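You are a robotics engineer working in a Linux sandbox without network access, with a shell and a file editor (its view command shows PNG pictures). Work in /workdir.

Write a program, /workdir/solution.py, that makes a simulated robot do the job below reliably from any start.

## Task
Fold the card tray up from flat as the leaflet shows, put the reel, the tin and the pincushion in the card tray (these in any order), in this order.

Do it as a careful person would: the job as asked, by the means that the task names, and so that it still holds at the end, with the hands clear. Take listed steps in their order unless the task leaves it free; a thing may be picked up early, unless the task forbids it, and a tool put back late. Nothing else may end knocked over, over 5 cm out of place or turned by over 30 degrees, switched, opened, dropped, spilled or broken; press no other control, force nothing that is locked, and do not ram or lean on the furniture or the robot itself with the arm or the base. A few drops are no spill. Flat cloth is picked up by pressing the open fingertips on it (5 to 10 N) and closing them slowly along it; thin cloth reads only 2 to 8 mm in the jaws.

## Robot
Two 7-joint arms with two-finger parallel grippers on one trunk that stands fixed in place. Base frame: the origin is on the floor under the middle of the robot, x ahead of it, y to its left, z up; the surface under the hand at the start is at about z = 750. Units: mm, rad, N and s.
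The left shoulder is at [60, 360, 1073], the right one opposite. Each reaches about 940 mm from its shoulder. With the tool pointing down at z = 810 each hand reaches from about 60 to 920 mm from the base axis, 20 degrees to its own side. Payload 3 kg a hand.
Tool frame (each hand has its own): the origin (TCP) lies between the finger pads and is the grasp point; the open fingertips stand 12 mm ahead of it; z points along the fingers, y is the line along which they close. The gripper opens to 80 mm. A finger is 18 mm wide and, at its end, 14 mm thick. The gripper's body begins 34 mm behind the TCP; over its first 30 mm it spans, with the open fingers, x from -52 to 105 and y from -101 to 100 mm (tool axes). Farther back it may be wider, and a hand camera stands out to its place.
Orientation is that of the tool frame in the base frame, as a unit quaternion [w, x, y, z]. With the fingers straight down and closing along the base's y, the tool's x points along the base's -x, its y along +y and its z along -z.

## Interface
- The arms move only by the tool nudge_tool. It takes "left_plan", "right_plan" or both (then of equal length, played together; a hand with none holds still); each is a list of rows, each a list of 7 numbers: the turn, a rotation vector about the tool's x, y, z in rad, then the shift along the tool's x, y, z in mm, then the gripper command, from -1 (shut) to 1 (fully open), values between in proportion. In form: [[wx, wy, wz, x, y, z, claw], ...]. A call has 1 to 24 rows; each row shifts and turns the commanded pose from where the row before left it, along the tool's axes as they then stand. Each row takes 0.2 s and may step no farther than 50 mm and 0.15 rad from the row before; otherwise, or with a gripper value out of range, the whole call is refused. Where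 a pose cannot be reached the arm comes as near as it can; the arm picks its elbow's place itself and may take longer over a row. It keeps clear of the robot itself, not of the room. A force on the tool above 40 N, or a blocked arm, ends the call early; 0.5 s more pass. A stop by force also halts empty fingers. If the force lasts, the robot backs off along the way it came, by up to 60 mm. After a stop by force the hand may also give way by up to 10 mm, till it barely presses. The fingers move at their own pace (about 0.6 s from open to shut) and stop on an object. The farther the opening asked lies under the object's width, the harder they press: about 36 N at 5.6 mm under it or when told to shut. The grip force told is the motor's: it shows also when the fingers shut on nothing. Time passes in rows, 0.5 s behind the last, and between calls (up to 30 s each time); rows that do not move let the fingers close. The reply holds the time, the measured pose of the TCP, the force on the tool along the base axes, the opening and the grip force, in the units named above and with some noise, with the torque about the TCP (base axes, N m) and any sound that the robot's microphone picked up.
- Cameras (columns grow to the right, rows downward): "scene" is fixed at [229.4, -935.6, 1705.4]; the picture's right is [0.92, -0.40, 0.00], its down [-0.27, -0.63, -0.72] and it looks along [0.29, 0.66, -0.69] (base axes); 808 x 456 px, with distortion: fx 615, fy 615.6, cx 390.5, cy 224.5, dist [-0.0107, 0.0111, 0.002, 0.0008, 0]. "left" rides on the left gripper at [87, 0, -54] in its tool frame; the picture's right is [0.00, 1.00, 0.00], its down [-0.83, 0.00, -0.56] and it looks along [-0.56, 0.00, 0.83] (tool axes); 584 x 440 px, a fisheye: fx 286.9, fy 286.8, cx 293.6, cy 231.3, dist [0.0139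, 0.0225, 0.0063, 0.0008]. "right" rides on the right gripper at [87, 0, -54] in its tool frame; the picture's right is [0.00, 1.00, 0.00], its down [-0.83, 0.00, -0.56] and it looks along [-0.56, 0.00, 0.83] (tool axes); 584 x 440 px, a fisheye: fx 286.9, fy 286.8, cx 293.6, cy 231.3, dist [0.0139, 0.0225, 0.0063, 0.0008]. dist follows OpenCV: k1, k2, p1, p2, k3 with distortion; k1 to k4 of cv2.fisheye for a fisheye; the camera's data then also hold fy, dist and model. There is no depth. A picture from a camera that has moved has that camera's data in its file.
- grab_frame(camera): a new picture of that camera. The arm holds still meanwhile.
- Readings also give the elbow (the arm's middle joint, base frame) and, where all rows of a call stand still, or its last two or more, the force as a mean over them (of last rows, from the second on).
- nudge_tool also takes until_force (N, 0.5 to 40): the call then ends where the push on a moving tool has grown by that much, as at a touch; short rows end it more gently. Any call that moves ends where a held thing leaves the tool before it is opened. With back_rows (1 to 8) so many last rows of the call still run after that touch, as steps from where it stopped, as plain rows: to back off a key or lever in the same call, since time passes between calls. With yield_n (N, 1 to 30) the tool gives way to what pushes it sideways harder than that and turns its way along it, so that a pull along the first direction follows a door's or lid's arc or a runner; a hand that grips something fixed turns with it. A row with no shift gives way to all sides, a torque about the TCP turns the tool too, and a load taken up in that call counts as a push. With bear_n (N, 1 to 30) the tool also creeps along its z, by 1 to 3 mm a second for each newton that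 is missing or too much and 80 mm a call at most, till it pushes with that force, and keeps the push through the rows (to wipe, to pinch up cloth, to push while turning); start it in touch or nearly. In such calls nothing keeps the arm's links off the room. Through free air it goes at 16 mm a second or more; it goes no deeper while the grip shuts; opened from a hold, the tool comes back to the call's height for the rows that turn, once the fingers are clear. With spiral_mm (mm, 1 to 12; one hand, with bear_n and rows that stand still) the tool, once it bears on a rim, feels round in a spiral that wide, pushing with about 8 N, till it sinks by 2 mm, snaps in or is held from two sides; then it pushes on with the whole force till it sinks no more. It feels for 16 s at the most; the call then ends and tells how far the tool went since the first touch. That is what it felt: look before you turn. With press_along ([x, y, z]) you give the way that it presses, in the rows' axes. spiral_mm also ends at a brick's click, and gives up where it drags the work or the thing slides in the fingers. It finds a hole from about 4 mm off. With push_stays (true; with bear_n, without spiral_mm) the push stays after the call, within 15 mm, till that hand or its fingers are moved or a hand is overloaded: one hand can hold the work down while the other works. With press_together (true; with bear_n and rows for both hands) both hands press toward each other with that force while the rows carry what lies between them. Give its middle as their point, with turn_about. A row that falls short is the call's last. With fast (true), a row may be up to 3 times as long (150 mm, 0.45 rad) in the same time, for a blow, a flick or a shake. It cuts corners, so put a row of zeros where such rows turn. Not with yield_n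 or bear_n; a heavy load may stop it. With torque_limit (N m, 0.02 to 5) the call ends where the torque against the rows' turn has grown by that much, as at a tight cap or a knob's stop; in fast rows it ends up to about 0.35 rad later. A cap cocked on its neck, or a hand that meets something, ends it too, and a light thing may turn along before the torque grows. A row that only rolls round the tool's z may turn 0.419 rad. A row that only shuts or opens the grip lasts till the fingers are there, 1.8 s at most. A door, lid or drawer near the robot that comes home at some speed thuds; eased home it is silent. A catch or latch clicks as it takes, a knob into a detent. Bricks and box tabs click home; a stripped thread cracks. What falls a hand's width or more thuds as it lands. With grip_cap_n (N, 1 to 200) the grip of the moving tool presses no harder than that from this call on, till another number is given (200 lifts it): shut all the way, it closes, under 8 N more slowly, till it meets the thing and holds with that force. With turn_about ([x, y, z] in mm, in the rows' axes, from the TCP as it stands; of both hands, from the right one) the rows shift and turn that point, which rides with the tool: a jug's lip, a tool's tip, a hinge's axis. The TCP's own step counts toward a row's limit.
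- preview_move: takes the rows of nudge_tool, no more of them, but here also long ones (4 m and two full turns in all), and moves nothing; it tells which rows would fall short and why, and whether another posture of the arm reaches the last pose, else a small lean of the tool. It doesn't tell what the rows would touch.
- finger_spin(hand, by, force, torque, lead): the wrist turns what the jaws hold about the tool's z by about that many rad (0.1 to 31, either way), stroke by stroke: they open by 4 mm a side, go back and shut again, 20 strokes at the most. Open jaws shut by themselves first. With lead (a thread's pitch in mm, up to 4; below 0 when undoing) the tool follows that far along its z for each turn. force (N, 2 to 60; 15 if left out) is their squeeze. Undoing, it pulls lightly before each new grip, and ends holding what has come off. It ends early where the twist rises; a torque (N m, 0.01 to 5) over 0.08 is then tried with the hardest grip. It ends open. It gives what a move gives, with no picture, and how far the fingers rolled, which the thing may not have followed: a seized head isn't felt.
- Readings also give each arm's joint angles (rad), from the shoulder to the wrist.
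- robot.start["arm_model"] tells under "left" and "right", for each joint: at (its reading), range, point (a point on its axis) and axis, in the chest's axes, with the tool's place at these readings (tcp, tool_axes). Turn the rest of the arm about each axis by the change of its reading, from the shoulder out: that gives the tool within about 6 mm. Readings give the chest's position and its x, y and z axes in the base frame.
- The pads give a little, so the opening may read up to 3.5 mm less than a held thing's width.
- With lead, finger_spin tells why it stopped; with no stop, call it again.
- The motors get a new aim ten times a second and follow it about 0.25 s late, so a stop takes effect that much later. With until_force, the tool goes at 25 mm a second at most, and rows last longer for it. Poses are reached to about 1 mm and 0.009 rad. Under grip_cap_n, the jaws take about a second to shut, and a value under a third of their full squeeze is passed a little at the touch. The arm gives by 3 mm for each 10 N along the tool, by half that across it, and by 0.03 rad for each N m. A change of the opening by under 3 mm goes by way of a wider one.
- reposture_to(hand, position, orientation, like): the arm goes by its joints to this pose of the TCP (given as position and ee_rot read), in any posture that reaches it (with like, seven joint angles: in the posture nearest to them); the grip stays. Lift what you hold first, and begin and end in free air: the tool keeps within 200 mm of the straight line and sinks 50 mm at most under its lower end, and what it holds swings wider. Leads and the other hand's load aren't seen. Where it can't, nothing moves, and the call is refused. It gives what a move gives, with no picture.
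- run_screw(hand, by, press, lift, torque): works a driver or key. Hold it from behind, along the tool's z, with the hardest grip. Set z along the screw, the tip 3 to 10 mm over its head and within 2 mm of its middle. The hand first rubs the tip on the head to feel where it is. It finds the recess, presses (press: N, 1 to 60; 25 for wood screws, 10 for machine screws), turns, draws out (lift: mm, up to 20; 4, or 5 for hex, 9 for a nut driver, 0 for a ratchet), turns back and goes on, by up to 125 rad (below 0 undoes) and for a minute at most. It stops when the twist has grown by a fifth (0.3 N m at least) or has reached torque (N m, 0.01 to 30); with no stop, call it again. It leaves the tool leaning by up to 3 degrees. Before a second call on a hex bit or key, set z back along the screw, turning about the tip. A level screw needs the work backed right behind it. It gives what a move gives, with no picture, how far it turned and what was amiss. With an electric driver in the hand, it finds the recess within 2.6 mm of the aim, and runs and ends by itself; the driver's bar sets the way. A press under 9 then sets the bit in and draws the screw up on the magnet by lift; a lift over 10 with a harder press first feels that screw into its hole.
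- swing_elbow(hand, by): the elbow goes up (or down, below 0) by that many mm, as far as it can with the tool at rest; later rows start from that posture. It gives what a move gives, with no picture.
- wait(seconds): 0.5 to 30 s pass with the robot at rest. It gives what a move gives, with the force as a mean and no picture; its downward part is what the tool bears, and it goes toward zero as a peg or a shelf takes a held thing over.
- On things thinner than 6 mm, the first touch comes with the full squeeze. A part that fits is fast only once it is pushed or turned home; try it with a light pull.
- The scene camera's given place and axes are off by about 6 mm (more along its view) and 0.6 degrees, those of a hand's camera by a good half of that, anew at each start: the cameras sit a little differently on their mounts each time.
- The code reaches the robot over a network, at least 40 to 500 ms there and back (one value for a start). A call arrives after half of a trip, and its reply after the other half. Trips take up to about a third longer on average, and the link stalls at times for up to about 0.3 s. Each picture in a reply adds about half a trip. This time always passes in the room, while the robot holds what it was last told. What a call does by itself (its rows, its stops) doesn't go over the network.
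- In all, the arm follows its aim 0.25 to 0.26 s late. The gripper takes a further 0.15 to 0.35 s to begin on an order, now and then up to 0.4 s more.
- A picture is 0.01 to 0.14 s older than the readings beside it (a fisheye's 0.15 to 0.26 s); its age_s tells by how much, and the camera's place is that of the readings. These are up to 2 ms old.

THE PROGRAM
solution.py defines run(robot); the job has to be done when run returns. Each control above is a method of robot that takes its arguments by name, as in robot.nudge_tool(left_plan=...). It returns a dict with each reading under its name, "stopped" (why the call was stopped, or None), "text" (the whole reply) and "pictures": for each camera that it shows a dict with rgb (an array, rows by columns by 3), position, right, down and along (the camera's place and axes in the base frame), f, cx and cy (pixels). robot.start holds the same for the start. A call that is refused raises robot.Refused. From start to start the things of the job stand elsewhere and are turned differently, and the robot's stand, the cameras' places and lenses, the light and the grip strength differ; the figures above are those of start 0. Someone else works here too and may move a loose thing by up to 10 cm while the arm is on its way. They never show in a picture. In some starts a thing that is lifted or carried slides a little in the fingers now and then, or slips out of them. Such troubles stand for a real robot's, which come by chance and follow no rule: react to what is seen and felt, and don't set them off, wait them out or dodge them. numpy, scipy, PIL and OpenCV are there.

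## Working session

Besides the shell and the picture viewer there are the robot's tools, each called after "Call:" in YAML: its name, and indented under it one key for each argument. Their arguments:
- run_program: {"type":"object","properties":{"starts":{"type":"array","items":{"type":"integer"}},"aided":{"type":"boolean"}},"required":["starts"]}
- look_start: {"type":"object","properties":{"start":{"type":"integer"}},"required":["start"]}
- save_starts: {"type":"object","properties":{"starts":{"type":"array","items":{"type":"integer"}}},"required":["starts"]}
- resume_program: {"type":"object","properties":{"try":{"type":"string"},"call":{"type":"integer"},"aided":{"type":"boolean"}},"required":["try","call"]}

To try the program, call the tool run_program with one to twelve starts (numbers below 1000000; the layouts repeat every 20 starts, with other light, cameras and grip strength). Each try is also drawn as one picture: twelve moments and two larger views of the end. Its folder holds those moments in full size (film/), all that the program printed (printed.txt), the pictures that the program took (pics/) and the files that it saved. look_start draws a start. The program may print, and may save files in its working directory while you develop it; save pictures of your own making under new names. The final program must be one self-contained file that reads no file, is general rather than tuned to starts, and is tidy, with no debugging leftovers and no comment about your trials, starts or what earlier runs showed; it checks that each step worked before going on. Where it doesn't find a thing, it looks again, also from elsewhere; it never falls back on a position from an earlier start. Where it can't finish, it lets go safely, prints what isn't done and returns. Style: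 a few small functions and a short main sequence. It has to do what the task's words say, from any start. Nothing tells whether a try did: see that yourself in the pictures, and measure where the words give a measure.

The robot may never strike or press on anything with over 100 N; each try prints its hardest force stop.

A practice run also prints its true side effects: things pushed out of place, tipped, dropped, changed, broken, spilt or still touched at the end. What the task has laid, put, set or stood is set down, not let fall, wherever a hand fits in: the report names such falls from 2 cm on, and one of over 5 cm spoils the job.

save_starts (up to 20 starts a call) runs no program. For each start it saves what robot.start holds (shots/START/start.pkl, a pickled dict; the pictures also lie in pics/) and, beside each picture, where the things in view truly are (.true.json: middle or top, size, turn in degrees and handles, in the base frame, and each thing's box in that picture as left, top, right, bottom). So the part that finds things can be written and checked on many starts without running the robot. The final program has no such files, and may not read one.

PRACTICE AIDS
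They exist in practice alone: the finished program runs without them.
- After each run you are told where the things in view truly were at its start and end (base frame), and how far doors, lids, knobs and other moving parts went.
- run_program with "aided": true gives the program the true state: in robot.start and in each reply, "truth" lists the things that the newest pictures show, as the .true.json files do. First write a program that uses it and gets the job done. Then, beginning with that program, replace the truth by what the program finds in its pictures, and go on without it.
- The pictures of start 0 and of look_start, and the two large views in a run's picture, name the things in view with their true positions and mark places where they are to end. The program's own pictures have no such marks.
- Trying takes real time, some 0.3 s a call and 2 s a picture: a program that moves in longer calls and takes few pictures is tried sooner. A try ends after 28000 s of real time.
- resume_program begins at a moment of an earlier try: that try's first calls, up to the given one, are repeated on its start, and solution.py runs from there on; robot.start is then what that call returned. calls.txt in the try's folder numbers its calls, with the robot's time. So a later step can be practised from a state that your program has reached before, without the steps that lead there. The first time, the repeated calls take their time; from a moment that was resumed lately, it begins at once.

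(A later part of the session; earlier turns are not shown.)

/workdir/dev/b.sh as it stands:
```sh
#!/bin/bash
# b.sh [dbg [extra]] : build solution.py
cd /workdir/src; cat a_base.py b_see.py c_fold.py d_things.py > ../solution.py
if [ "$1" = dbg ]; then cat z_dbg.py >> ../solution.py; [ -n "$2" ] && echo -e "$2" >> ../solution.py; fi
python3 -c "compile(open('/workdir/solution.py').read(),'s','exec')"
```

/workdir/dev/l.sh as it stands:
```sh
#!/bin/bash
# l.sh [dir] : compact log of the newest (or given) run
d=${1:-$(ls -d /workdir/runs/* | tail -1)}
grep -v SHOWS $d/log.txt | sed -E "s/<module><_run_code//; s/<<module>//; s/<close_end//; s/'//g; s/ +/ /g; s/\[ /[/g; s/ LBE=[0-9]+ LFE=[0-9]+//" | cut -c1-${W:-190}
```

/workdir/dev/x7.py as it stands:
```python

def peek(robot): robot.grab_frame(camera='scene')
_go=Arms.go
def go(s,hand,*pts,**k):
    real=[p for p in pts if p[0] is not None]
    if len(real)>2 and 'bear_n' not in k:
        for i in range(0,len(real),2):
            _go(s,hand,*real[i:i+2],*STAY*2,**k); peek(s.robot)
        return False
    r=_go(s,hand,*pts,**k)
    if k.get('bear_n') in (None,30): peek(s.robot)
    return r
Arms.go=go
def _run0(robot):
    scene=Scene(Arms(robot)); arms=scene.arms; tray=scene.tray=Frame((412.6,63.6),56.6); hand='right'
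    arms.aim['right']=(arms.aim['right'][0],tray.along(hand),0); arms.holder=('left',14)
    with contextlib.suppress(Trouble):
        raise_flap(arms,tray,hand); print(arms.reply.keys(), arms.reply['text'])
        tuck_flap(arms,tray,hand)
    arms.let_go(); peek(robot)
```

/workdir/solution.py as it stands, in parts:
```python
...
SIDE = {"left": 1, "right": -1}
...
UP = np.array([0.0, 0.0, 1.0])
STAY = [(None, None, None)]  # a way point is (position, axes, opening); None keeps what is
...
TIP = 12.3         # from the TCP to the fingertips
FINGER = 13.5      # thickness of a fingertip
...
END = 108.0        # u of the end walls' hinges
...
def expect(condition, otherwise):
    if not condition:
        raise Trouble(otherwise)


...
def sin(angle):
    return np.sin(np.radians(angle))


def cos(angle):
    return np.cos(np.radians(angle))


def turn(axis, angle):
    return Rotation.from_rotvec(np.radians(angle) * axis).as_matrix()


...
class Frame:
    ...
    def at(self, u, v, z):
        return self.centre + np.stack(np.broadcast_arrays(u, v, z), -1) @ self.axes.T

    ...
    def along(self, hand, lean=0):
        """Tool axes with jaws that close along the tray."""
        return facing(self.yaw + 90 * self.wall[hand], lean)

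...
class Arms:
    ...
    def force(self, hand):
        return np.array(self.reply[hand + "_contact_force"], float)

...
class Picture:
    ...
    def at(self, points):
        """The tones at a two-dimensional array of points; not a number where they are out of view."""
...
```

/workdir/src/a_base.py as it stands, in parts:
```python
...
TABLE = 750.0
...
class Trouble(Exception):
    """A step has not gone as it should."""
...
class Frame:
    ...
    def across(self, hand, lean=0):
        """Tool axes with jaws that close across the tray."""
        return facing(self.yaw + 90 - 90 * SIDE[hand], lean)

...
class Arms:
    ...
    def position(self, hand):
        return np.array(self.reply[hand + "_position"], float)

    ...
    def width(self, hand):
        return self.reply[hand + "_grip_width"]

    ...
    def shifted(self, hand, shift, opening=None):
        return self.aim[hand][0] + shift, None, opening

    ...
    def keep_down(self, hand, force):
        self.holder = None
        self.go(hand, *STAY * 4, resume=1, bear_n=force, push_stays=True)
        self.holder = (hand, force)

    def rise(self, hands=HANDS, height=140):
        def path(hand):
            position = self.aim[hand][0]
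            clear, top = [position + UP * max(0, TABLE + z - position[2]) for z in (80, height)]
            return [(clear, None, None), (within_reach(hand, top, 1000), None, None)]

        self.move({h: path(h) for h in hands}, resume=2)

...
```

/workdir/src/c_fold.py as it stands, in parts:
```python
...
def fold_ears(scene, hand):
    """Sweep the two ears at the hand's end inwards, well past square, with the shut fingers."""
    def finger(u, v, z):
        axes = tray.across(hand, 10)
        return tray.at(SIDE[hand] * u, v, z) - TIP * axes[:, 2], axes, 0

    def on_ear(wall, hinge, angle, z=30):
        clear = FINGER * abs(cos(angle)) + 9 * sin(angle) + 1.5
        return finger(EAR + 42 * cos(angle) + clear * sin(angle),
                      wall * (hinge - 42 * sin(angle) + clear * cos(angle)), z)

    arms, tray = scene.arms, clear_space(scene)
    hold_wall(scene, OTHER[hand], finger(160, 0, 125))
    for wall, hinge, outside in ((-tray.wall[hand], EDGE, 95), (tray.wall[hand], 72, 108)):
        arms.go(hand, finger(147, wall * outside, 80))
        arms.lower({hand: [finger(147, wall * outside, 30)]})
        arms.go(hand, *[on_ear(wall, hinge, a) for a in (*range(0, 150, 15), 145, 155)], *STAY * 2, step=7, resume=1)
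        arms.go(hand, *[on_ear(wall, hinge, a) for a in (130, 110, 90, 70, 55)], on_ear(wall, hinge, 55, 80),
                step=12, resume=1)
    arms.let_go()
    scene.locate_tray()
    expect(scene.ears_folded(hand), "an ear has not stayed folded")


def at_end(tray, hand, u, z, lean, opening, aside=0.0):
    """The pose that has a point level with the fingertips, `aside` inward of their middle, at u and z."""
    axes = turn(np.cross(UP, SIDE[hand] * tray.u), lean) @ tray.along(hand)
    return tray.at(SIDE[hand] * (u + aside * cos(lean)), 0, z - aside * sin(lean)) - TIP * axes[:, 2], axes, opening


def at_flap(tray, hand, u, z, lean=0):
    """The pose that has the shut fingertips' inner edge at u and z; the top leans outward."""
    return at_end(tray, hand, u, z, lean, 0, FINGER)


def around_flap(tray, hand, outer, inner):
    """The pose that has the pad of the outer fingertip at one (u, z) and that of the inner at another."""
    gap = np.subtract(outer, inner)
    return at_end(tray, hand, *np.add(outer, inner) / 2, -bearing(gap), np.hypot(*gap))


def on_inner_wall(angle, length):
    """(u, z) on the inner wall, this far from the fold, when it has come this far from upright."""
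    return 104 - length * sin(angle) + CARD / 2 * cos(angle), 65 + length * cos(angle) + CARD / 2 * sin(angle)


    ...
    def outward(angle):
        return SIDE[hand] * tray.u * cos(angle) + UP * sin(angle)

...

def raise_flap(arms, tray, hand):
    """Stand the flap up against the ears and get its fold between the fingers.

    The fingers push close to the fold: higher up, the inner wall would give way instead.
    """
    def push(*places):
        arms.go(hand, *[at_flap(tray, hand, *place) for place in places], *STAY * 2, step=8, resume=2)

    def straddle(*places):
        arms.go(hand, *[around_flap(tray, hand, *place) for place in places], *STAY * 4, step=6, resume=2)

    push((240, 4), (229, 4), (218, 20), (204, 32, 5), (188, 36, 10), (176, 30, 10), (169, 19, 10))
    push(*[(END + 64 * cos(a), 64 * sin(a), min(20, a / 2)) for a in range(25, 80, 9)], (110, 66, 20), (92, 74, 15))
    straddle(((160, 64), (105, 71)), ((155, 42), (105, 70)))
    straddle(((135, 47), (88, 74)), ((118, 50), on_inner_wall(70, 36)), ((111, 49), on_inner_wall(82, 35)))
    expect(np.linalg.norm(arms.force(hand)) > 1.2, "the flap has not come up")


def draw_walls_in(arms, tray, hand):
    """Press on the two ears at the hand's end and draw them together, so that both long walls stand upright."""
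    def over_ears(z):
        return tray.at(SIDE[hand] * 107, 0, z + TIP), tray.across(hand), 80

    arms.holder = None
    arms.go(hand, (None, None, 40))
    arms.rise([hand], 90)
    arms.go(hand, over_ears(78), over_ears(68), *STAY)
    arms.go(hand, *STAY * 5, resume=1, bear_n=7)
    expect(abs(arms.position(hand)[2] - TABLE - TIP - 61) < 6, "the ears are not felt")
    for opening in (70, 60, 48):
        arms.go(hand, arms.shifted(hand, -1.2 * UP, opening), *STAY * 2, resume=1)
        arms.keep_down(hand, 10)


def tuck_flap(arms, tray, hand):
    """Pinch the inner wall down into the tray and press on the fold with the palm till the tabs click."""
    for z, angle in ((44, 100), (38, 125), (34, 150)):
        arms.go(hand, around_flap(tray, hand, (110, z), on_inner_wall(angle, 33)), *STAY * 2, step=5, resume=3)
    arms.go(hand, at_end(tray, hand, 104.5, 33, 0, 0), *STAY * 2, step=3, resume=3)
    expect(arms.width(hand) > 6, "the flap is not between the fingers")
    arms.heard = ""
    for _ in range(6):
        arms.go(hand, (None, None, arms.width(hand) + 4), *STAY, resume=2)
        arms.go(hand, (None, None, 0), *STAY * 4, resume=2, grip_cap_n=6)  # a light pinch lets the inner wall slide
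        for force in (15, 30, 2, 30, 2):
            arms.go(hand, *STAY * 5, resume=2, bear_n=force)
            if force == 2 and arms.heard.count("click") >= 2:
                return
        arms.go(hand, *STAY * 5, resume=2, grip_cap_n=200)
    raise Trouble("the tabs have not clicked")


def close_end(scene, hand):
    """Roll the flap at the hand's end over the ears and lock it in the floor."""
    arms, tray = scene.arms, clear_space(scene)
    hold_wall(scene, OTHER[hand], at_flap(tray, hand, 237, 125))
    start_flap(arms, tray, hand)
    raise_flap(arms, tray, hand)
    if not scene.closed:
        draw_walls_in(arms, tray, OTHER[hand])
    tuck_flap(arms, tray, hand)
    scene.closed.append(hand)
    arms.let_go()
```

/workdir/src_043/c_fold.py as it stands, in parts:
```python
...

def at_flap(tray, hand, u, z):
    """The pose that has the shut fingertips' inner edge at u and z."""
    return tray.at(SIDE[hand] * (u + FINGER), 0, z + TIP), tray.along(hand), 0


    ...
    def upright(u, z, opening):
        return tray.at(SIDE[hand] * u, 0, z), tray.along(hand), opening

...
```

```bash
cd /workdir; python3 - <<'E'
p='src/c_fold.py'; s=open(p).read()
a=s.index('def raise_flap'); b=s.index('def draw_walls_in')
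s=s[:a]+'''def raise_flap(arms, tray, hand):
    """Stand the flap up against the ears and get its fold between the fingers, from however it lies."""
    def under_flap(angle):
        radius = np.interp(angle, (2, 12, 45, 75, 111), (121, 111, 95, 92, 95))
        return at_flap(tray, hand, END + radius * cos(angle), radius * sin(angle))

    def straddle(*places):
        arms.go(hand, *[around_flap(tray, hand, *place) for place in places], *STAY * 4, step=7, resume=2)

    arms.go(hand, at_flap(tray, hand, 240, 4), under_flap(2), step=8, resume=1)
    arms.go(hand, *[under_flap(a) for a in (7, *range(12, 112, 9))], *STAY * 2, step=8, resume=1)
    straddle(((165, 88), (88, 88)), ((157, 40), (88, 79)))
    straddle(((138, 45), (81, 78)), ((118, 50), on_inner_wall(70, 36)), ((111, 49), on_inner_wall(82, 35)))
    expect(np.linalg.norm(arms.force(hand)) > 1.2, "the flap has not come up")


'''+s[b:]
s=s.replace('''def at_flap(tray, hand, u, z, lean=0):
    """The pose that has the shut fingertips' inner edge at u and z; the top leans outward."""
    return at_end(tray, hand, u, z, lean, 0, FINGER)
''','''def at_flap(tray, hand, u, z):
    """The pose that has the shut fingertips' inner edge at u and z."""
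    return at_end(tray, hand, u + FINGER, z, 0, 0)
''').replace('''def at_end(tray, hand, u, z, lean, opening, aside=0.0):
    """The pose that has a point level with the fingertips, `aside` inward of their middle, at u and z."""
    axes = turn(np.cross(UP, SIDE[hand] * tray.u), lean) @ tray.along(hand)
    return tray.at(SIDE[hand] * (u + aside * cos(lean)), 0, z - aside * sin(lean)) - TIP * axes[:, 2], axes, opening
''','''def at_end(tray, hand, u, z, lean, opening):
    """The pose that has the middle between the fingertips at u and z; the top leans outward."""
    axes = turn(np.cross(UP, SIDE[hand] * tray.u), lean) @ tray.along(hand)
    return tray.at(SIDE[hand] * u, 0, z) - TIP * axes[:, 2], axes, opening
''')
open(p,'w').write(s)
p='dev/x7.py'; s=open(p).read()
s=s.replace("    with contextlib","""    def pk(u,v,z): return tray.at(-(u+FINGER),v,z+TIP),tray.along(hand),0
    _go(arms,hand,pk(240,0,60),pk(135,22,70),pk(135,22,25),pk(92,22,25),*STAY*2,pk(135,22,25),pk(135,-22,25),pk(92,-22,25),*STAY*2,pk(135,-22,25),pk(135,0,70),pk(240,0,60),pk(242,0,22),step=15); peek(robot)
    with contextlib""")
open(p,'w').write(s)
E
dev/b.sh dbg; cat dev/x7.py >> solution.py
```

```text
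(no output)
```

Call:
resume_program:
  try: "050_start12"
  call: 293
  aided: true

```text
start 12: the program ran to its end; ended at 581 s after 73 calls; force stops 0; side effects: none; picture: runs/060_start12/film.png
truly, at the start (base frame, mm): card tray middle [468.0, -33.0, 751.0], turned -118.0 degrees; reel middle [388.0, -329.0, 774.0], turned 157.0 degrees; card tray inside top [472.0, -34.0, 753.0], turned -118.0 degrees; tin middle [591.0, -314.0, 764.0], turned -74.0 degrees; pincushion middle [503.0, 308.0, 767.0], turned 132.0 degrees; leaflet middle [755.0, 85.0, 883.0], turned -90.0 degrees; card tray left wall top middle [548.0, 118.0, 751.0], turned to 0.0 degrees (shut 90.0, open 0.0); card tray left outer wall middle [533.0, 89.0, 751.0], turned to 0.0 degrees (shut 90.0, open 0.0); card tray left inner wall middle [563.0, 146.0, 751.0], turned to 0.0 degrees (shut 90.0, open 0.0); card tray left back ear middle [615.0, 42.0, 751.0], turned to 0.0 degrees (shut 90.0, open 0.0); card tray left front ear middle [448.0, 131.0, 751.0], turned to 0.0 degrees (shut 90.0, open 0.0); card tray right back ear middle [489.0, -196.0, 751.0], turned to 0.0 degrees (shut 90.0, open 0.0); card tray back wall middle [553.0, -77.0, 751.0], turned to 0.0 degrees (shut 90.0, open 0.0); card tray front wall middle [384.0, 12.0, 751.0], turned to 0.0 degrees (shut 90.0, open 0.0); card tray right wall top middle [389.0, -183.0, 751.0], turned to 0.0 degrees (shut 90.0, open 0.0); card tray right inner wall middle [374.0, -211.0, 751.0], turned to 0.0 degrees (shut 90.0, open 0.0)
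truly, at the end (base frame, mm): card tray middle [413.0, 63.0, 751.0], turned -123.0 degrees; reel middle [480.0, -398.0, 774.0], turned 156.0 degrees; card tray inside top [416.0, 61.0, 753.0], turned -123.0 degrees; tin middle [591.0, -314.0, 764.0], turned -74.0 degrees; pincushion middle [463.0, 346.0, 767.0], turned 132.0 degrees; card tray right wall top middle [355.0, -25.0, 810.0], turned to 88.1 degrees (shut 90.0, open 0.0); card tray right inner wall middle [357.0, -21.0, 781.0], turned to 91.2 degrees (shut 90.0, open 0.0); card tray right outer wall middle [353.0, -27.0, 781.0], turned to 89.5 degrees (shut 90.0, open 0.0); card tray left wall top middle [471.0, 151.0, 810.0], turned to 86.7 degrees (shut 90.0, open 0.0); card tray right back ear middle [388.0, -46.0, 782.0], turned to 89.5 degrees (shut 90.0, open 0.0); card tray right front ear middle [324.0, -4.0, 779.0], turned to 89.6 degrees (shut 90.0, open 0.0); card tray left inner wall middle [469.0, 148.0, 781.0], turned to 92.5 degrees (shut 90.0, open 0.0); card tray left outer wall middle [472.0, 154.0, 781.0], turned to 89.5 degrees (shut 90.0, open 0.0); card tray front wall middle [357.0, 100.0, 781.0], turned to 89.7 degrees (shut 90.0, open 0.0); card tray left back ear middle [503.0, 130.0, 782.0], turned to 89.5 degrees (shut 90.0, open 0.0); card tray back wall middle [471.0, 26.0, 781.0], turned to 85.0 degrees (shut 90.0, open 0.0)
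truly, parts that move: card tray left wall top turns from 90 (shut) to 0 (open) degrees: 0 at the start, 0 to 86.8 on the way, 86.7 at the end; card tray left outer wall turns from 90 (shut) to 0 (open) degrees: 0 at the start, 0 to 89.5 on the way, 89.5 at the end; card tray left inner wall turns from 90 (shut) to 0 (open) degrees: 0 at the start, 0 to 92.5 on the way, 92.5 at the end; card tray left back ear turns from 90 (shut) to 0 (open) degrees: 0 at the start, 0 to 89.5 on the way, 89.5 at the end; card tray left front ear turns from 90 (shut) to 0 (open) degrees: 0 at the start, 0 to 89.6 on the way, 89.6 at the end; card tray right back ear turns from 90 (shut) to 0 (open) degrees: 0 at the start, 0 to 90 on the way, 89.5 at the end; card tray back wall turns from 90 (shut) to 0 (open) degrees: 0 at the start, 0 to 85 on the way, 85 at the end; card tray front wall turns from 90 (shut) to 0 (open) degrees: 0 at the start, 0 to 89.9 on the way, 89.7 at the end
dict_keys(['stopped', 'text', 'clock', 'left_position', 'left_ee_rot', 'left_contact_force', 'left_mean force', 'left_still pressing with', 'left_torque', 'left_grip_width', 'left_finger_force', 'left_joint angles', 'left_elbow', 'right_position', 'right_ee_rot', 'right_contact_force', 'right_mean force', 'right_torque', 'right_grip_width', 'right_finger_force', 'right_joint angles', 'right_elbow', "right joints allow a turn about the tool's z of", 'chest position', 'chest axes', 'stops so far', 'truth', 'pictures']) clock: 525.5
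left_position: [400.6, 165.4, 779.8]
left_ee_rot: [0.002, 0.88, 0.474, 0.001]
left_contact_force: [-0.2, 2.6, 13.6]
left_mean force: [0.18, 0.77, 14.1]
left_still pressing with: 14
left_torque: [-0.36, 0.17, -0.01]
left_grip_width: 2.6
left_finger_force: 33.9
left_joint angles: [0.506, 0.278, 0.009, 2.717, -0.01, 0.141, -1.628]
left_elbow: [205.5, 279.7, 1354.4]
right_position: [361.3, -15.6, 822.9]
right_ee_rot: [-0.236, 0.928, -0.278, 0.071]
right_contact_force: [-1.6, -3.4, 2.6]
right_mean force: [-0.93, -2.56, 1.82]
right_torque: [0.01, 0.03, -0.04]
right_grip_width: 47.5
right_finger_force: 1.5
right_joint angles: [0.143, 0.45, 0.768, 2.73, 0.473, -0.473, -2.258]
right_elbow: [240.9, -275.4, 1333.1]
right joints allow a turn about the tool's z of: [4.712, -2.793]
chest position: [-0.2, -0.0, 1072.9]
chest axes: [[1.0, 0.0, 0.0002], [0.0, 1.0, 0.0001], [-0.0002, -0.0001, 1.0]]
stops so far: 2, the hardest at 40 N
```

```bash
cd /workdir; W=400 dev/l.sh | sed -E 's/ l p\[[^|]*\|//; s/ LIW=[0-9]+ LOW=[0-9]+ LWT=[0-9]+//; s/LOOK scene//'; cat $(ls -d runs/* | tail -1)/printed.txt
```

```text
1 r* p[-148.3 -6.6 39.1] F[-0.9 -0.4 0.5] w0.1 g27 
2 r* p[-254.8 0.2 34.9] F[0.3 0.2 -0.2] w0.1 g27 
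3  BW=84 FW=89 RBE=78 RFE=82 RIW=16 RWT=8
4 raise_flap r* p[-243. 0.1 17.6] F[-0.2 -0.1 1. ] w0.1 g26 
5  BW=84 FW=89 RBE=78 RFE=82 RIW=16 RWT=8
6 raise_flap r* p[-231. 0.1 36.5] F[-3. -0.4 -0.1] w0.1 g26 
7  BW=84 FW=89 RBE=78 RFE=82 RIW=24 RWT=14
8 raise_flap r* p[-209.4 -0.5 64.6] F[-1.8 -0.8 0.4] w0.1 g27 
9  BW=84 FW=89 RBE=78 RFE=82 RIW=34 ROW=9 RWT=21
10 raise_flap r* p[-185.2 -0. 84.4] F[-1.6 -0.5 0.2] w0.1 g26 
11  BW=84 FW=89 RBE=78 RFE=82 RIW=38 ROW=22 RWT=25
12 raise_flap r* p[-158.8 0.3 99.1] F[-1.3 -0.5 0. ] w0.1 g26 
13  BW=84 FW=89 RBE=79 RFE=85 RIW=38 ROW=39 RWT=27
14 raise_flap r* p[-130.2 0.5 105.5] F[-2.1 -0.9 1.4] w0.1 g26 
15  BW=84 FW=89 RBE=84 RFE=87 RIW=39 ROW=56 RWT=28
16 raise_flap r* p[-100.8 -0.2 105.6] F[-1.4 0.1 1.5] w0.1 g26 
17  BW=84 FW=89 RBE=87 RFE=88 RIW=36 ROW=76 RWT=26
18 raise_flap r* p[-87.2 0.1 101.7] F[0.4 0.8 2.5] w0.1 g26 
19  BW=84 FW=89 RBE=89 RFE=89 RIW=36 ROW=85 RWT=26
20 straddle<raise_flap r* p[-126.5 -0.7 72.5] F[0.2 0.1 3.5] w77.8 g1 
21  BW=84 FW=89 RBE=88 RFE=89 RIW=41 ROW=81 RWT=29
22 straddle<raise_flap r* p[-99. -0.1 76.1] F[-0.1 -1.4 1.2] w55.0 g0 
23  BW=84 FW=89 RBE=90 RFE=90 RIW=39 ROW=90 RWT=30
24 straddle<raise_flap r* p[-94.4 -0.8 72.9] F[-3.7 -0.5 2.6] w47.5 g2 
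25  BW=84 FW=89 RBE=90 RFE=90 RIW=43 ROW=90 RWT=35
26 tuck_flap r* p[-94.3 -1.4 65.5] F[-2.8 -1.2 1. ] w42.8 g2 
27  BW=84 FW=89 RBE=90 RFE=90 RIW=51 ROW=90 RWT=43
28 tuck_flap r* p[-95.5 -1.2 56.9] F[-0.8 -0.6 0.7] w34.0 g2 [stopped in row 4 (right hand): the held thing left the tool; the commanded pose is now the measured one]
29 tuck_flap r* p[-95.1 0. 55.6] F[-1.1 -0.7 1.8] w35.3 g1 
30  BW=84 FW=89 RBE=89 RFE=89 RIW=54 ROW=90 RWT=65
31 tuck_flap r* p[-99.2 0.1 47.6] F[-1.9 0.1 2.6] w24.3 g3 
32  BW=84 FW=89 RBE=89 RFE=89 RIW=59 ROW=88 RWT=88
33 tuck_flap r* p[-102.1 0.4 46.8] F[3.6 0.8 3.5] w16.4 g31 
34  BW=85 FW=89 RBE=89 RFE=89 RIW=71 ROW=89 RWT=91
35 tuck_flap r* p[-101.2 0.6 47.7] F[2.6 0.8 0.6] w20.4 g1 
36  BW=85 FW=89 RBE=89 RFE=89 RIW=74 ROW=88 RWT=83
37 tuck_flap {grip_cap_n: 6} r* p[-102.7 0.7 46.9] F[-1.8 -0.4 1.3] w16.2 g5 
38  BW=85 FW=89 RBE=89 RFE=89 RIW=77 ROW=88 RWT=87
39 tuck_flap {bear_n: 15} r* p[-101.5 0.4 42.8] F[-1.9 0.5 12.3] w17.1 g8 
40 tuck_flap {bear_n: 30} r* p[-100. 0.7 27.4] F[0.5 0.5 15.2] w19.9 g8 
41  BW=85 FW=89 RBE=89 RFE=89 RIW=84 ROW=89 RWT=82
42 tuck_flap {bear_n: 2} r* p[-100.5 0.8 27.5] F[2.2 2.3 3.3] w19.8 g7 
43 tuck_flap {bear_n: 30} r* p[-100.4 0.9 27.3] F[-5.8 3.2 28.3] w19.9 g7 
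44  BW=85 FW=89 RBE=89 RFE=89 RIW=85 ROW=88 RWT=82
45 tuck_flap {bear_n: 2} r* p[-100.4 0.5 27.5] F[3.9 0.9 3.1] w19.8 g7 
46 tuck_flap {grip_cap_n: 200} r* p[-101.9 0.5 28.2] F[-2.5 -0.1 6.5] w16.2 g29 
47  BW=85 FW=89 RBE=89 RFE=89 RIW=95 ROW=89 RWT=75
48 tuck_flap r* p[-101.3 0.4 28.5] F[1.7 0. -0.1] w20.4 g1 
49  BW=85 FW=89 RBE=89 RFE=89 RIW=91 ROW=89 RWT=76
50 tuck_flap {grip_cap_n: 6} r* p[-101.9 0.7 28.4] F[-1.2 -0.5 0.6] w16.5 g5 
51  BW=85 FW=89 RBE=89 RFE=89 RIW=95 ROW=89 RWT=75
52 tuck_flap {bear_n: 15} r* p[-101.6 0.7 28.3] F[-5.5 -0.9 14.9] w16.6 g6 
53 tuck_flap {bear_n: 30} r* p[-101.6 0.7 28.2] F[-10.3 -0.1 29.2] w16.9 g5 
54  BW=85 FW=89 RBE=89 RFE=89 RIW=96 ROW=89 RWT=74
55 tuck_flap {bear_n: 2} r* p[-101.8 0.7 28.5] F[-0.3 -1.2 2.3] w16.3 g5 
56 tuck_flap {bear_n: 30} r* p[-101.6 0.8 28.2] F[-9.5 -0.8 29.9] w16.7 g5 
57  BW=85 FW=89 RBE=89 RFE=89 RIW=96 ROW=89 RWT=74
58 tuck_flap {bear_n: 2} r* p[-101.9 0.8 28.5] F[-2. -1. 4.1] w16.4 g5 
59 tuck_flap {grip_cap_n: 200} r* p[-104.1 0.9 28.9] F[-9.7 0.1 8.4] w9.0 g34 
60  BW=85 FW=89 RBE=90 RFE=90 RIW=109 ROW=90 RWT=70
61 tuck_flap r* p[-104.1 0.8 29.2] F[-0.1 -0.6 -0.9] w16.1 g0 
62  BW=85 FW=89 RBE=89 RFE=89 RIW=107 ROW=89 RWT=70
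63 tuck_flap {grip_cap_n: 6} r* p[-105. 0.6 29. ] F[-2.9 -0.3 -0.6] w9.3 g7 
64  BW=85 FW=89 RBE=89 RFE=89 RIW=110 ROW=90 RWT=69
65 tuck_flap {bear_n: 15} r* p[-104.7 0.3 27.6] F[-7.7 -0.7 15. ] w9.1 g8 [heard: click, click]
66 tuck_flap {bear_n: 30} r* p[-104. 0.6 26.7] F[-9.8 -0.5 29.4] w10.3 g8 
67  BW=85 FW=89 RBE=90 RFE=90 RIW=91 ROW=90 RWT=89
68 tuck_flap {bear_n: 2} r* p[-104.8 0.4 26.9] F[-3.8 -1.5 2.4] w9.2 g6 
69 let_go {grip_cap_n: 200} r* p[-104.6 0.4 27. ] F[-1.5 -0.3 1.9] w29.7 g0 
70 rise<let_go r* p[-104.8 -1.7 136.9] F[-0.4 -0.5 -0.3] w29.7 g0 
71 let_go {grip_cap_n: 200} l* p[77.4 66.7 25.7] F[0.5 -0.6 -0.7] w22.7 g0 | r p[-104.7 -2. 136.9] F[-0.1 -0.4 -0.4] w29.7 g0 
72 rise<let_go l* p[78.2 65.2 140.4] F[1. -0.2 -0.8] w22.7 g0 | r p[-104.6 -1.9 136.8] F[-0.1 0.1 0.3] w29.7 g0 
73  BW=85 FW=89 RBE=89 RFE=89 RIW=91 ROW=89 RWT=88
dict_keys(['stopped', 'text', 'clock', 'left_position', 'left_ee_rot', 'left_contact_force', 'left_mean force', 'left_still pressing with', 'left_torque', 'left_grip_width', 'left_finger_force', 'left_joint angles', 'left_elbow', 'right_position', 'right_ee_rot', 'right_contact_force', 'right_mean force', 'right_torque', 'right_grip_width', 'right_finger_force', 'right_joint angles', 'right_elbow', "right joints allow a turn about the tool's z of", 'chest position', 'chest axes', 'stops so far', 'truth', 'pictures']) clock: 525.5
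left_position: [400.6, 165.4, 779.8]
left_ee_rot: [0.002, 0.88, 0.474, 0.001]
left_contact_force: [-0.2, 2.6, 13.6]
left_mean force: [0.18, 0.77, 14.1]
left_still pressing with: 14
left_torque: [-0.36, 0.17, -0.01]
left_grip_width: 2.6
left_finger_force: 33.9
left_joint angles: [0.506, 0.278, 0.009, 2.717, -0.01, 0.141, -1.628]
left_elbow: [205.5, 279.7, 1354.4]
right_position: [361.3, -15.6, 822.9]
right_ee_rot: [-0.236, 0.928, -0.278, 0.071]
right_contact_force: [-1.6, -3.4, 2.6]
right_mean force: [-0.93, -2.56, 1.82]
right_torque: [0.01, 0.03, -0.04]
right_grip_width: 47.5
right_finger_force: 1.5
right_joint angles: [0.143, 0.45, 0.768, 2.73, 0.473, -0.473, -2.258]
right_elbow: [240.9, -275.4, 1333.1]
right joints allow a turn about the tool's z of: [4.712, -2.793]
chest position: [-0.2, -0.0, 1072.9]
chest axes: [[1.0, 0.0, 0.0002], [0.0, 1.0, 0.0001], [-0.0002, -0.0001, 1.0]]
stops so far: 2, the hardest at 40 N
```

```bash
cd /workdir; python3 - <<'E'
p='src/c_fold.py'; s=open(p).read()
a=s.index('def draw_walls_in'); b=s.index('def close_end')
s=s[:a]+'''def draw_walls_in(arms, tray, hand):
    """Press on the two ears at the hand's end and draw them together, so that both long walls stand upright.

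    The ears are also drawn past square: one that stuck out would block the flap at this end.
    """
    def over_ears(z):
        return tray.at(SIDE[hand] * 109, 0, z + TIP), tray.across(hand), 80

    arms.holder = None
    arms.go(hand, (None, None, 40))
    arms.rise([hand], 90)
    arms.go(hand, over_ears(78), over_ears(68), *STAY)
    arms.go(hand, *STAY * 5, resume=1, bear_n=7)
    expect(abs(arms.position(hand)[2] - TABLE - TIP - 61) < 6, "the ears are not felt")
    for opening in (70, 60, 48):
        arms.go(hand, arms.shifted(hand, -1.2 * UP - 3.5 * SIDE[hand] * tray.u, opening), *STAY * 2, resume=1)
        arms.keep_down(hand, 10)


def tuck_flap(arms, tray, hand):
    """Pinch the inner wall down into the tray and press on the fold with the palm till the tabs click."""
    def pinch(force):
        arms.go(hand, (None, None, arms.width(hand) + 4), *STAY, resume=2)
        arms.go(hand, (None, None, 0), *STAY * 4, resume=2, grip_cap_n=force)

    arms.heard = ""
    for z, angle in ((44, 100), (38, 125), (34, 150)):
        arms.go(hand, around_flap(tray, hand, (110, z), on_inner_wall(angle, 33)), *STAY * 2, step=5, resume=3)
    arms.go(hand, at_end(tray, hand, 98, 19, 0, 26), *STAY * 2, step=4, resume=3)
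    arms.go(hand, at_end(tray, hand, 104.5, 19, 0, 0), *STAY * 4, step=2, resume=3)
    expect(arms.width(hand) > 6, "the flap is not between the fingers")
    for _ in range(10):
        if arms.width(hand) < 13:  # else the tabs are still dragging over the floor
            pinch(6)               # lightly, so that the inner wall can slide down
            for force in (15, 30, 2, 30, 2):
                arms.go(hand, *STAY * 5, resume=2, bear_n=force)
                if force == 2 and arms.heard.count("click") >= 2:
                    return
        pinch(200)
    raise Trouble("the tabs have not clicked")


'''+s[b:]
s=s.replace("(*range(0, 150, 15), 145, 155)","(*range(0, 160, 15), 162)")
s=s.replace('''    expect(np.linalg.norm(arms.force(hand)) > 1.2, "the flap has not come up")''','''    expect(np.linalg.norm(arms.reply.get(hand + "_mean force", arms.force(hand))) > 0.9, "the flap has not come up")''')
open(p,'w').write(s)
E
sed -n '/^def start_flap/,/^def draw_walls/p' src/c_fold.py; dev/b.sh dbg
```

```text
def start_flap(arms, tray, hand):
    """Press on the flap's edge and swing it up, so that afterwards the fingers can get under it."""
    def outward(angle):
        return SIDE[hand] * tray.u * cos(angle) + UP * sin(angle)

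    def press(path, force, angle):
        along = [float(x) for x in -outward(angle) @ arms.aim[hand][1]]
        arms.go(hand, *path, resume=2, bear_n=force, press_along=along)
        return arms.force(hand) @ outward(angle)

    arms.go(hand, at_flap(tray, hand, 237, 55))
    arms.lower({hand: [at_flap(tray, hand, 237, 5)] + STAY})
    touch_table(arms, hand)
    if press([arms.shifted(hand, UP * 0.5)] + STAY * 6, 6, 0) < 3:
        press(STAY * 4, 6, 0)
    if abs(tray.local(arms.position(hand))[0]) - FINGER > 221:  # else the flap is up already
        for start, end in ((0, 20), (20, 40), (40, 60)):
            arc = [arms.shifted(hand, 63 * (outward(a) - outward(start))) for a in np.linspace(start, end, 8)[1:]]
            press(arc + STAY, 9, (start + end) / 2)
        arms.go(hand, at_flap(tray, hand, 222, 38), at_flap(tray, hand, 242, 22), step=8)


def raise_flap(arms, tray, hand):
    """Stand the flap up against the ears and get its fold between the fingers, from however it lies."""
    def under_flap(angle):
        radius = np.interp(angle, (2, 12, 45, 75, 111), (121, 111, 95, 92, 95))
        return at_flap(tray, hand, END + radius * cos(angle), radius * sin(angle))

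    def straddle(*places):
        arms.go(hand, *[around_flap(tray, hand, *place) for place in places], *STAY * 4, step=7, resume=2)

    arms.go(hand, at_flap(tray, hand, 240, 4), under_flap(2), step=8, resume=1)
    arms.go(hand, *[under_flap(a) for a in (7, *range(12, 112, 9))], *STAY * 2, step=8, resume=1)
    straddle(((165, 88), (88, 88)), ((157, 40), (88, 79)))
    straddle(((138, 45), (81, 78)), ((118, 50), on_inner_wall(70, 36)), ((111, 49), on_inner_wall(82, 35)))
    expect(np.linalg.norm(arms.reply.get(hand + "_mean force", arms.force(hand))) > 0.9, "the flap has not come up")


def draw_walls_in(arms, tray, hand):
```

Call:
run_program:
  starts: [19,12,2,3]
  aided: true

```text
start 19: the program ran to its end; ended at 1022 s after 534 calls; force stops 5, the hardest at 52 N; side effects: none; picture: runs/061_start19/film.png
truly, at the start (base frame, mm): card tray middle [469.0, 57.0, 751.0], turned -71.0 degrees; reel middle [433.0, -280.0, 774.0], turned 157.0 degrees; card tray inside top [473.0, 59.0, 753.0], turned -71.0 degrees; tin middle [354.0, -244.0, 764.0], turned -71.0 degrees; pincushion middle [462.0, 339.0, 767.0], turned 63.0 degrees; card tray left back ear middle [513.0, 216.0, 751.0], turned to 0.0 degrees (shut 90.0, open 0.0); card tray back wall middle [559.0, 89.0, 751.0], turned to 0.0 degrees (shut 90.0, open 0.0); card tray left outer wall middle [423.0, 187.0, 751.0], turned to 0.0 degrees (shut 90.0, open 0.0); card tray left wall top middle [413.0, 218.0, 751.0], turned to 0.0 degrees (shut 90.0, open 0.0); card tray left inner wall middle [402.0, 248.0, 751.0], turned to 0.0 degrees (shut 90.0, open 0.0); card tray right inner wall middle [535.0, -133.0, 751.0], turned to 0.0 degrees (shut 90.0, open 0.0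); leaflet middle [748.0, 42.0, 883.0], turned -92.0 degrees; card tray right wall top middle [525.0, -103.0, 751.0], turned to 0.0 degrees (shut 90.0, open 0.0); card tray left front ear middle [335.0, 154.0, 751.0], turned to 0.0 degrees (shut 90.0, open 0.0); card tray right outer wall middle [514.0, -72.0, 751.0], turned to 0.0 degrees (shut 90.0, open 0.0); card tray front wall middle [378.0, 26.0, 751.0], turned to 0.0 degrees (shut 90.0, open 0.0)
truly, at the end (base frame, mm): card tray middle [407.0, -74.0, 751.0], turned -46.0 degrees; reel middle [435.0, -383.0, 774.0], turned 157.0 degrees; card tray inside top [410.0, -71.0, 753.0], turned -46.0 degrees; tin middle [404.0, -475.0, 764.0], turned -71.0 degrees; pincushion middle [482.0, 361.0, 767.0], turned 63.0 degrees; card tray left inner wall middle [309.0, 27.0, 826.0], turned to 83.9 degrees (shut 90.0, open 0.0); card tray left wall top middle [304.0, 33.0, 798.0], turned to -21.5 degrees (shut 90.0, open 0.0); card tray right wall top middle [480.0, -150.0, 810.0], turned to 78.1 degrees (shut 90.0, open 0.0); card tray left front ear middle [307.0, -23.0, 779.0], turned to 87.1 degrees (shut 90.0, open 0.0); card tray left back ear middle [360.0, 30.0, 781.0], turned to 84.4 degrees (shut 90.0, open 0.0); card tray left outer wall middle [319.0, 18.0, 774.0], turned to 50.1 degrees (shut 90.0, open 0.0); card tray right front ear middle [453.0, -175.0, 779.0], turned to 89.6 degrees (shut 90.0, open 0.0); card tray right inner wall middle [477.0, -147.0, 782.0], turned to 101.0 degrees (shut 90.0, open 0.0); card tray front wall middle [359.0, -120.0, 781.0], turned to 89.9 degrees (shut 90.0, open 0.0); card tray right outer wall middle [482.0, -152.0, 781.0], turned to 89.6 degrees (shut 90.0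, open 0.0); card tray right back ear middle [508.0, -123.0, 781.0], turned to 89.6 degrees (shut 90.0, open 0.0)
truly, parts that move: card tray left back ear turns from 90 (shut) to 0 (open) degrees: 0 at the start, -3 to 154.1 on the way, 84.4 at the end; card tray back wall turns from 90 (shut) to 0 (open) degrees: 0 at the start, 0 to 137.6 on the way, 86.9 at the end; card tray left outer wall turns from 90 (shut) to 0 (open) degrees: 0 at the start, -0.1 to 90.4 on the way, 50.1 at the end; card tray left wall top turns from 90 (shut) to 0 (open) degrees: 0 at the start, -56.3 to 20.1 on the way, -21.5 at the end; card tray left inner wall turns from 90 (shut) to 0 (open) degrees: 0 at the start, 0 to 142.6 on the way, 83.9 at the end; card tray right inner wall turns from 90 (shut) to 0 (open) degrees: 0 at the start, 0 to 133 on the way, 101 at the end; card tray right wall top turns from 90 (shut) to 0 (open) degrees: 0 at the start, 0 to 80.8 on the way, 78.1 at the end; card tray left front ear turns from 90 (shut) to 0 (open) degrees: 0 at the start, -6.8 to 162.3 on the way, 87.1 at the end
close_end: a pose is out of reach
close_end: stopped in row 6 (left hand): the force on the tool passed its limit at 52 N (the readings are from after the stop); the commanded pose is now the measured one
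close_end: the tabs have not clicked
set_aside: something is in the way of the fingers
set_aside: something is in the way of the fingers
close_end: the tabs have not clicked
close_end: the fingers have come down on the card
close_end: the tabs have not clicked
Not done: the tray is not folded; the reel is not in the tray; the tin is not in the tray; the pincushion is not in the tray

start 12: the program ran to its end; ended at 645 s after 368 calls; force stops 1, the hardest at 40 N; side effects: none; picture: runs/061_start12/film.png
truly, at the start (base frame, mm): card tray middle [468.0, -33.0, 751.0], turned -118.0 degrees; reel middle [388.0, -329.0, 774.0], turned 157.0 degrees; card tray inside top [472.0, -34.0, 753.0], turned -118.0 degrees; tin middle [591.0, -314.0, 764.0], turned -74.0 degrees; pincushion middle [503.0, 308.0, 767.0], turned 132.0 degrees; leaflet middle [755.0, 85.0, 883.0], turned -90.0 degrees; card tray left wall top middle [548.0, 118.0, 751.0], turned to 0.0 degrees (shut 90.0, open 0.0); card tray left outer wall middle [533.0, 89.0, 751.0], turned to 0.0 degrees (shut 90.0, open 0.0); card tray left inner wall middle [563.0, 146.0, 751.0], turned to 0.0 degrees (shut 90.0, open 0.0); card tray left back ear middle [615.0, 42.0, 751.0], turned to 0.0 degrees (shut 90.0, open 0.0); card tray left front ear middle [448.0, 131.0, 751.0], turned to 0.0 degrees (shut 90.0, open 0.0); card tray right back ear middle [489.0, -196.0, 751.0], turned to 0.0 degrees (shut 90.0, open 0.0); card tray back wall middle [553.0, -77.0, 751.0], turned to 0.0 degrees (shut 90.0, open 0.0); card tray front wall middle [384.0, 12.0, 751.0], turned to 0.0 degrees (shut 90.0, open 0.0); card tray right wall top middle [389.0, -183.0, 751.0], turned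 to 0.0 degrees (shut 90.0, open 0.0); card tray right inner wall middle [374.0, -211.0, 751.0], turned to 0.0 degrees (shut 90.0, open 0.0)
truly, at the end (base frame, mm): card tray middle [410.0, 67.0, 751.0], turned -125.0 degrees; reel middle [407.0, 67.0, 777.0], turned 163.0 degrees; card tray inside top [413.0, 65.0, 753.0], turned -125.0 degrees; tin middle [379.0, 23.0, 767.0], turned -64.0 degrees; pincushion middle [439.0, 114.0, 770.0], turned 126.0 degrees; card tray left wall top middle [470.0, 153.0, 810.0], turned to 79.6 degrees (shut 90.0, open 0.0); card tray right wall top middle [350.0, -19.0, 810.0], turned to 80.9 degrees (shut 90.0, open 0.0); card tray front wall middle [356.0, 105.0, 781.0], turned to 89.8 degrees (shut 90.0, open 0.0); card tray back wall middle [467.0, 27.0, 781.0], turned to 84.6 degrees (shut 90.0, open 0.0); card tray left inner wall middle [468.0, 150.0, 782.0], turned to 99.6 degrees (shut 90.0, open 0.0); card tray right inner wall middle [352.0, -16.0, 782.0], turned to 98.3 degrees (shut 90.0, open 0.0); card tray left outer wall middle [472.0, 156.0, 781.0], turned to 89.6 degrees (shut 90.0, open 0.0); card tray right outer wall middle [348.0, -22.0, 781.0], turned to 89.6 degrees (shut 90.0, open 0.0); card tray left back ear middle [503.0, 130.0, 782.0], turned to 89.5 degrees (shut 90.0, open 0.0); card tray right back ear middle [382.0, -42.0, 782.0], turned to 89.5 degrees (shut 90.0, open 0.0); card tray left front ear middle [440.0, 174.0, 779.0], turned to 89.6 degrees (shut 90.0, open 0.0)
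truly, parts that move: card tray left wall top turns from 90 (shut) to 0 (open) degrees: 0 at the start, 0 to 81.2 on the way, 79.6 at the end; card tray left outer wall turns from 90 (shut) to 0 (open) degrees: 0 at the start, -0.1 to 90.5 on the way, 89.6 at the end; card tray left inner wall turns from 90 (shut) to 0 (open) degrees: 0 at the start, 0 to 138.8 on the way, 99.6 at the end; card tray left back ear turns from 90 (shut) to 0 (open) degrees: 0 at the start, -3.1 to 165.8 on the way, 89.5 at the end; card tray left front ear turns from 90 (shut) to 0 (open) degrees: 0 at the start, -9.9 to 157.6 on the way, 89.6 at the end; card tray right back ear turns from 90 (shut) to 0 (open) degrees: 0 at the start, -3.1 to 153.3 on the way, 89.5 at the end; card tray back wall turns from 90 (shut) to 0 (open) degrees: 0 at the start, 0 to 137.8 on the way, 84.6 at the end; card tray front wall turns from 90 (shut) to 0 (open) degrees: 0 at the start, 0 to 142.2 on the way, 89.8 at the end
The tray is folded and the three things are in it.

start 2: the program ran to its end; ended at 632 s after 356 calls; force stops 0; side effects: none; picture: runs/061_start2/film.png
truly, at the start (base frame, mm): card tray middle [552.0, 45.0, 751.0], turned 119.0 degrees; reel middle [758.0, -112.0, 774.0], turned -118.0 degrees; card tray inside top [548.0, 43.0, 753.0], turned 119.0 degrees; tin middle [570.0, -260.0, 764.0], turned 20.0 degrees; pincushion middle [667.0, 288.0, 767.0], turned -130.0 degrees; card tray right front ear middle [568.0, 208.0, 751.0], turned to 0.0 degrees (shut 90.0, open 0.0); card tray right inner wall middle [453.0, 221.0, 751.0], turned to 0.0 degrees (shut 90.0, open 0.0); card tray right wall top middle [469.0, 193.0, 751.0], turned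 to 0.0 degrees (shut 90.0, open 0.0); card tray right outer wall middle [485.0, 165.0, 751.0], turned to 0.0 degrees (shut 90.0, open 0.0); card tray right back ear middle [404.0, 116.0, 751.0], turned to 0.0 degrees (shut 90.0, open 0.0); card tray front wall middle [635.0, 92.0, 751.0], turned to 0.0 degrees (shut 90.0, open 0.0); card tray left inner wall middle [650.0, -131.0, 751.0], turned to 0.0 degrees (shut 90.0, open 0.0); card tray left back ear middle [535.0, -119.0, 751.0], turned to 0.0 degrees (shut 90.0, open 0.0); card tray left wall top middle [635.0, -103.0, 751.0], turned to 0.0 degrees (shut 90.0, open 0.0); card tray left outer wall middle [619.0, -75.0, 751.0], turned to 0.0 degrees (shut 90.0, open 0.0); card tray back wall middle [468.0, -2.0, 751.0], turned to 0.0 degrees (shut 90.0, open 0.0)
truly, at the end (base frame, mm): card tray middle [542.0, -64.0, 751.0], turned 128.0 degrees; reel middle [541.0, -65.0, 777.0], turned -119.0 degrees; card tray inside top [539.0, -66.0, 753.0], turned 128.0 degrees; tin middle [577.0, -108.0, 767.0], turned 18.0 degrees; pincushion middle [506.0, -20.0, 770.0], turned -133.0 degrees; card tray left wall top middle [607.0, -146.0, 810.0], turned to 79.4 degrees (shut 90.0, open 0.0); card tray right wall top middle [477.0, 19.0, 810.0], turned to 80.2 degrees (shut 90.0, open 0.0); card tray back wall middle [490.0, -105.0, 781.0], turned to 89.8 degrees (shut 90.0, open 0.0); card tray front wall middle [596.0, -21.0, 781.0], turned to 84.5 degrees (shut 90.0, open 0.0); card tray left inner wall middle [605.0, -143.0, 782.0], turned to 99.8 degrees (shut 90.0, open 0.0); card tray right inner wall middle [479.0, 16.0, 782.0], turned to 98.9 degrees (shut 90.0, open 0.0); card tray left outer wall middle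 [609.0, -149.0, 781.0], turned to 89.6 degrees (shut 90.0, open 0.0); card tray right outer wall middle [475.0, 22.0, 781.0], turned to 89.6 degrees (shut 90.0, open 0.0); card tray right front ear middle [508.0, 43.0, 782.0], turned to 89.5 degrees (shut 90.0, open 0.0); card tray right back ear middle [448.0, -4.0, 779.0], turned to 89.6 degrees (shut 90.0, open 0.0)
truly, parts that move: card tray right front ear turns from 90 (shut) to 0 (open) degrees: 0 at the start, -0.4 to 150.4 on the way, 89.5 at the end; card tray right inner wall turns from 90 (shut) to 0 (open) degrees: 0 at the start, 0 to 132.7 on the way, 98.9 at the end; card tray right wall top turns from 90 (shut) to 0 (open) degrees: 0 at the start, -0.1 to 81.6 on the way, 80.2 at the end; card tray right outer wall turns from 90 (shut) to 0 (open) degrees: 0 at the start, -0.1 to 90.5 on the way, 89.6 at the end; card tray right back ear turns from 90 (shut) to 0 (open) degrees: 0 at the start, -5.9 to 163.6 on the way, 89.6 at the end; card tray front wall turns from 90 (shut) to 0 (open) degrees: 0 at the start, 0 to 134.4 on the way, 84.5 at the end; card tray left inner wall turns from 90 (shut) to 0 (open) degrees: 0 at the start, 0 to 138.1 on the way, 99.8 at the end; card tray left back ear turns from 90 (shut) to 0 (open) degrees: 0 at the start, -5.9 to 157.6 on the way, 89.6 at the end
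The tray is folded and the three things are in it.

start 3: the program ran to its end; ended at 791 s after 437 calls; force stops 2, the hardest at 40 N; side effects: none; picture: runs/061_start3/film.png
truly, at the start (base frame, mm): card tray middle [687.0, -63.0, 751.0], turned -82.0 degrees; reel middle [704.0, -436.0, 774.0], turned 13.0 degrees; card tray inside top [691.0, -63.0, 753.0], turned -82.0 degrees; tin middle [818.0, -465.0, 764.0], turned 81.0 degrees; pincushion middle [811.0, 167.0, 767.0], turned -2.0 degrees; card tray left inner wall middle [659.0, 136.0, 751.0], turned to 0.0 degrees (shut 90.0, open 0.0); card tray left wall top middle [663.0, 105.0, 751.0], turned to 0.0 degrees (shut 90.0, open 0.0); card tray left outer wall middle [668.0, 73.0, 751.0], turned to 0.0 degrees (shut 90.0, open 0.0); card tray left back ear middle [761.0, 83.0, 751.0], turned to 0.0 degrees (shut 90.0, open 0.0); card tray left front ear middle [575.0, 57.0, 751.0], turned to 0.0 degrees (shut 90.0, open 0.0); card tray back wall middle [781.0, -50.0, 751.0], turned to 0.0 degrees (shut 90.0, open 0.0); card tray front wall middle [592.0, -77.0, 751.0], turned to 0.0 degrees (shut 90.0, open 0.0)
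truly, at the end (base frame, mm): card tray middle [565.0, -43.0, 751.0], turned -135.0 degrees; reel middle [704.0, -436.0, 774.0], turned 13.0 degrees; card tray inside top [568.0, -46.0, 753.0], turned -135.0 degrees; tin middle [818.0, -465.0, 764.0], turned 81.0 degrees; pincushion middle [771.0, 379.0, 767.0], turned 3.0 degrees; card tray left front ear middle [610.0, 65.0, 785.0], turned to 83.0 degrees (shut 90.0, open 0.0); card tray left inner wall middle [679.0, 71.0, 791.0], turned to 92.7 degrees (shut 90.0, open 0.0); card tray right back ear middle [519.0, -152.0, 785.0], turned to 80.9 degrees (shut 90.0, open 0.0); card tray right front ear middle [459.0, -88.0, 785.0], turned to 87.6 degrees (shut 90.0, open 0.0); card tray left back ear middle [671.0, 1.0, 785.0], turned to 86.7 degrees (shut 90.0, open 0.0); card tray left outer wall middle [662.0, 54.0, 757.0], turned to 10.3 degrees (shut 90.0, open 0.0); card tray left wall top middle [684.0, 76.0, 763.0], turned to 7.6 degrees (shut 90.0, open 0.0); card tray right outer wall middle [468.0, -141.0, 752.0], turned to 0.3 degrees (shut 90.0, open 0.0); card tray right wall top middle [445.0, -164.0, 752.0], turned to -0.0 degrees (shut 90.0, open 0.0); card tray back wall middle [617.0, -95.0, 780.0], turned to 76.5 degrees (shut 90.0, open 0.0); card tray front wall middle [513.0, 8.0, 780.0], turned to 76.5 degrees (shut 90.0, open 0.0)
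truly, parts that move: card tray left inner wall turns from 90 (shut) to 0 (open) degrees: 0 at the start, 0 to 154.4 on the way, 92.7 at the end; card tray left wall top turns from 90 (shut) to 0 (open) degrees: 0 at the start, -0.3 to 19.7 on the way, 7.6 at the end; card tray left outer wall turns from 90 (shut) to 0 (open) degrees: 0 at the start, -5 to 90.4 on the way, 10.3 at the end; card tray left back ear turns from 90 (shut) to 0 (open) degrees: 0 at the start, -4.8 to 162.8 on the way, 86.7 at the end; card tray left front ear turns from 90 (shut) to 0 (open) degrees: 0 at the start, -6 to 157.7 on the way, 83 at the end; card tray back wall turns from 90 (shut) to 0 (open) degrees: 0 at the start, 0 to 139 on the way, 76.5 at the end; card tray front wall turns from 90 (shut) to 0 (open) degrees: 0 at the start, 0 to 139.9 on the way, 76.5 at the end; card tray right outer wall turns from 90 (shut) to 0 (open) degrees: 0 at the start, 0 to 0.4 on the way, 0.3 at the end
set_aside: stopped in row 3 (left hand): the force on the tool passed its limit at 40 N (the readings are from after the stop); the commanded pose is now the measured one
set_aside: the pincushion is not in the jaws
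crease_walls: something is in the way of the fingers
close_end: stopped in row 1 (right hand): the force on the tool passed its limit at 40 N (the readings are from after the stop); the commanded pose is now the measured one
close_end: the flap is not between the fingers
close_end: the flap is not between the fingers
close_end: the flap is not between the fingers
close_end: the flap is not between the fingers
close_end: the flap is not between the fingers
Not done: the tray is not folded; the reel is not in the tray; the tin is not in the tray; the pincushion is not in the tray
```

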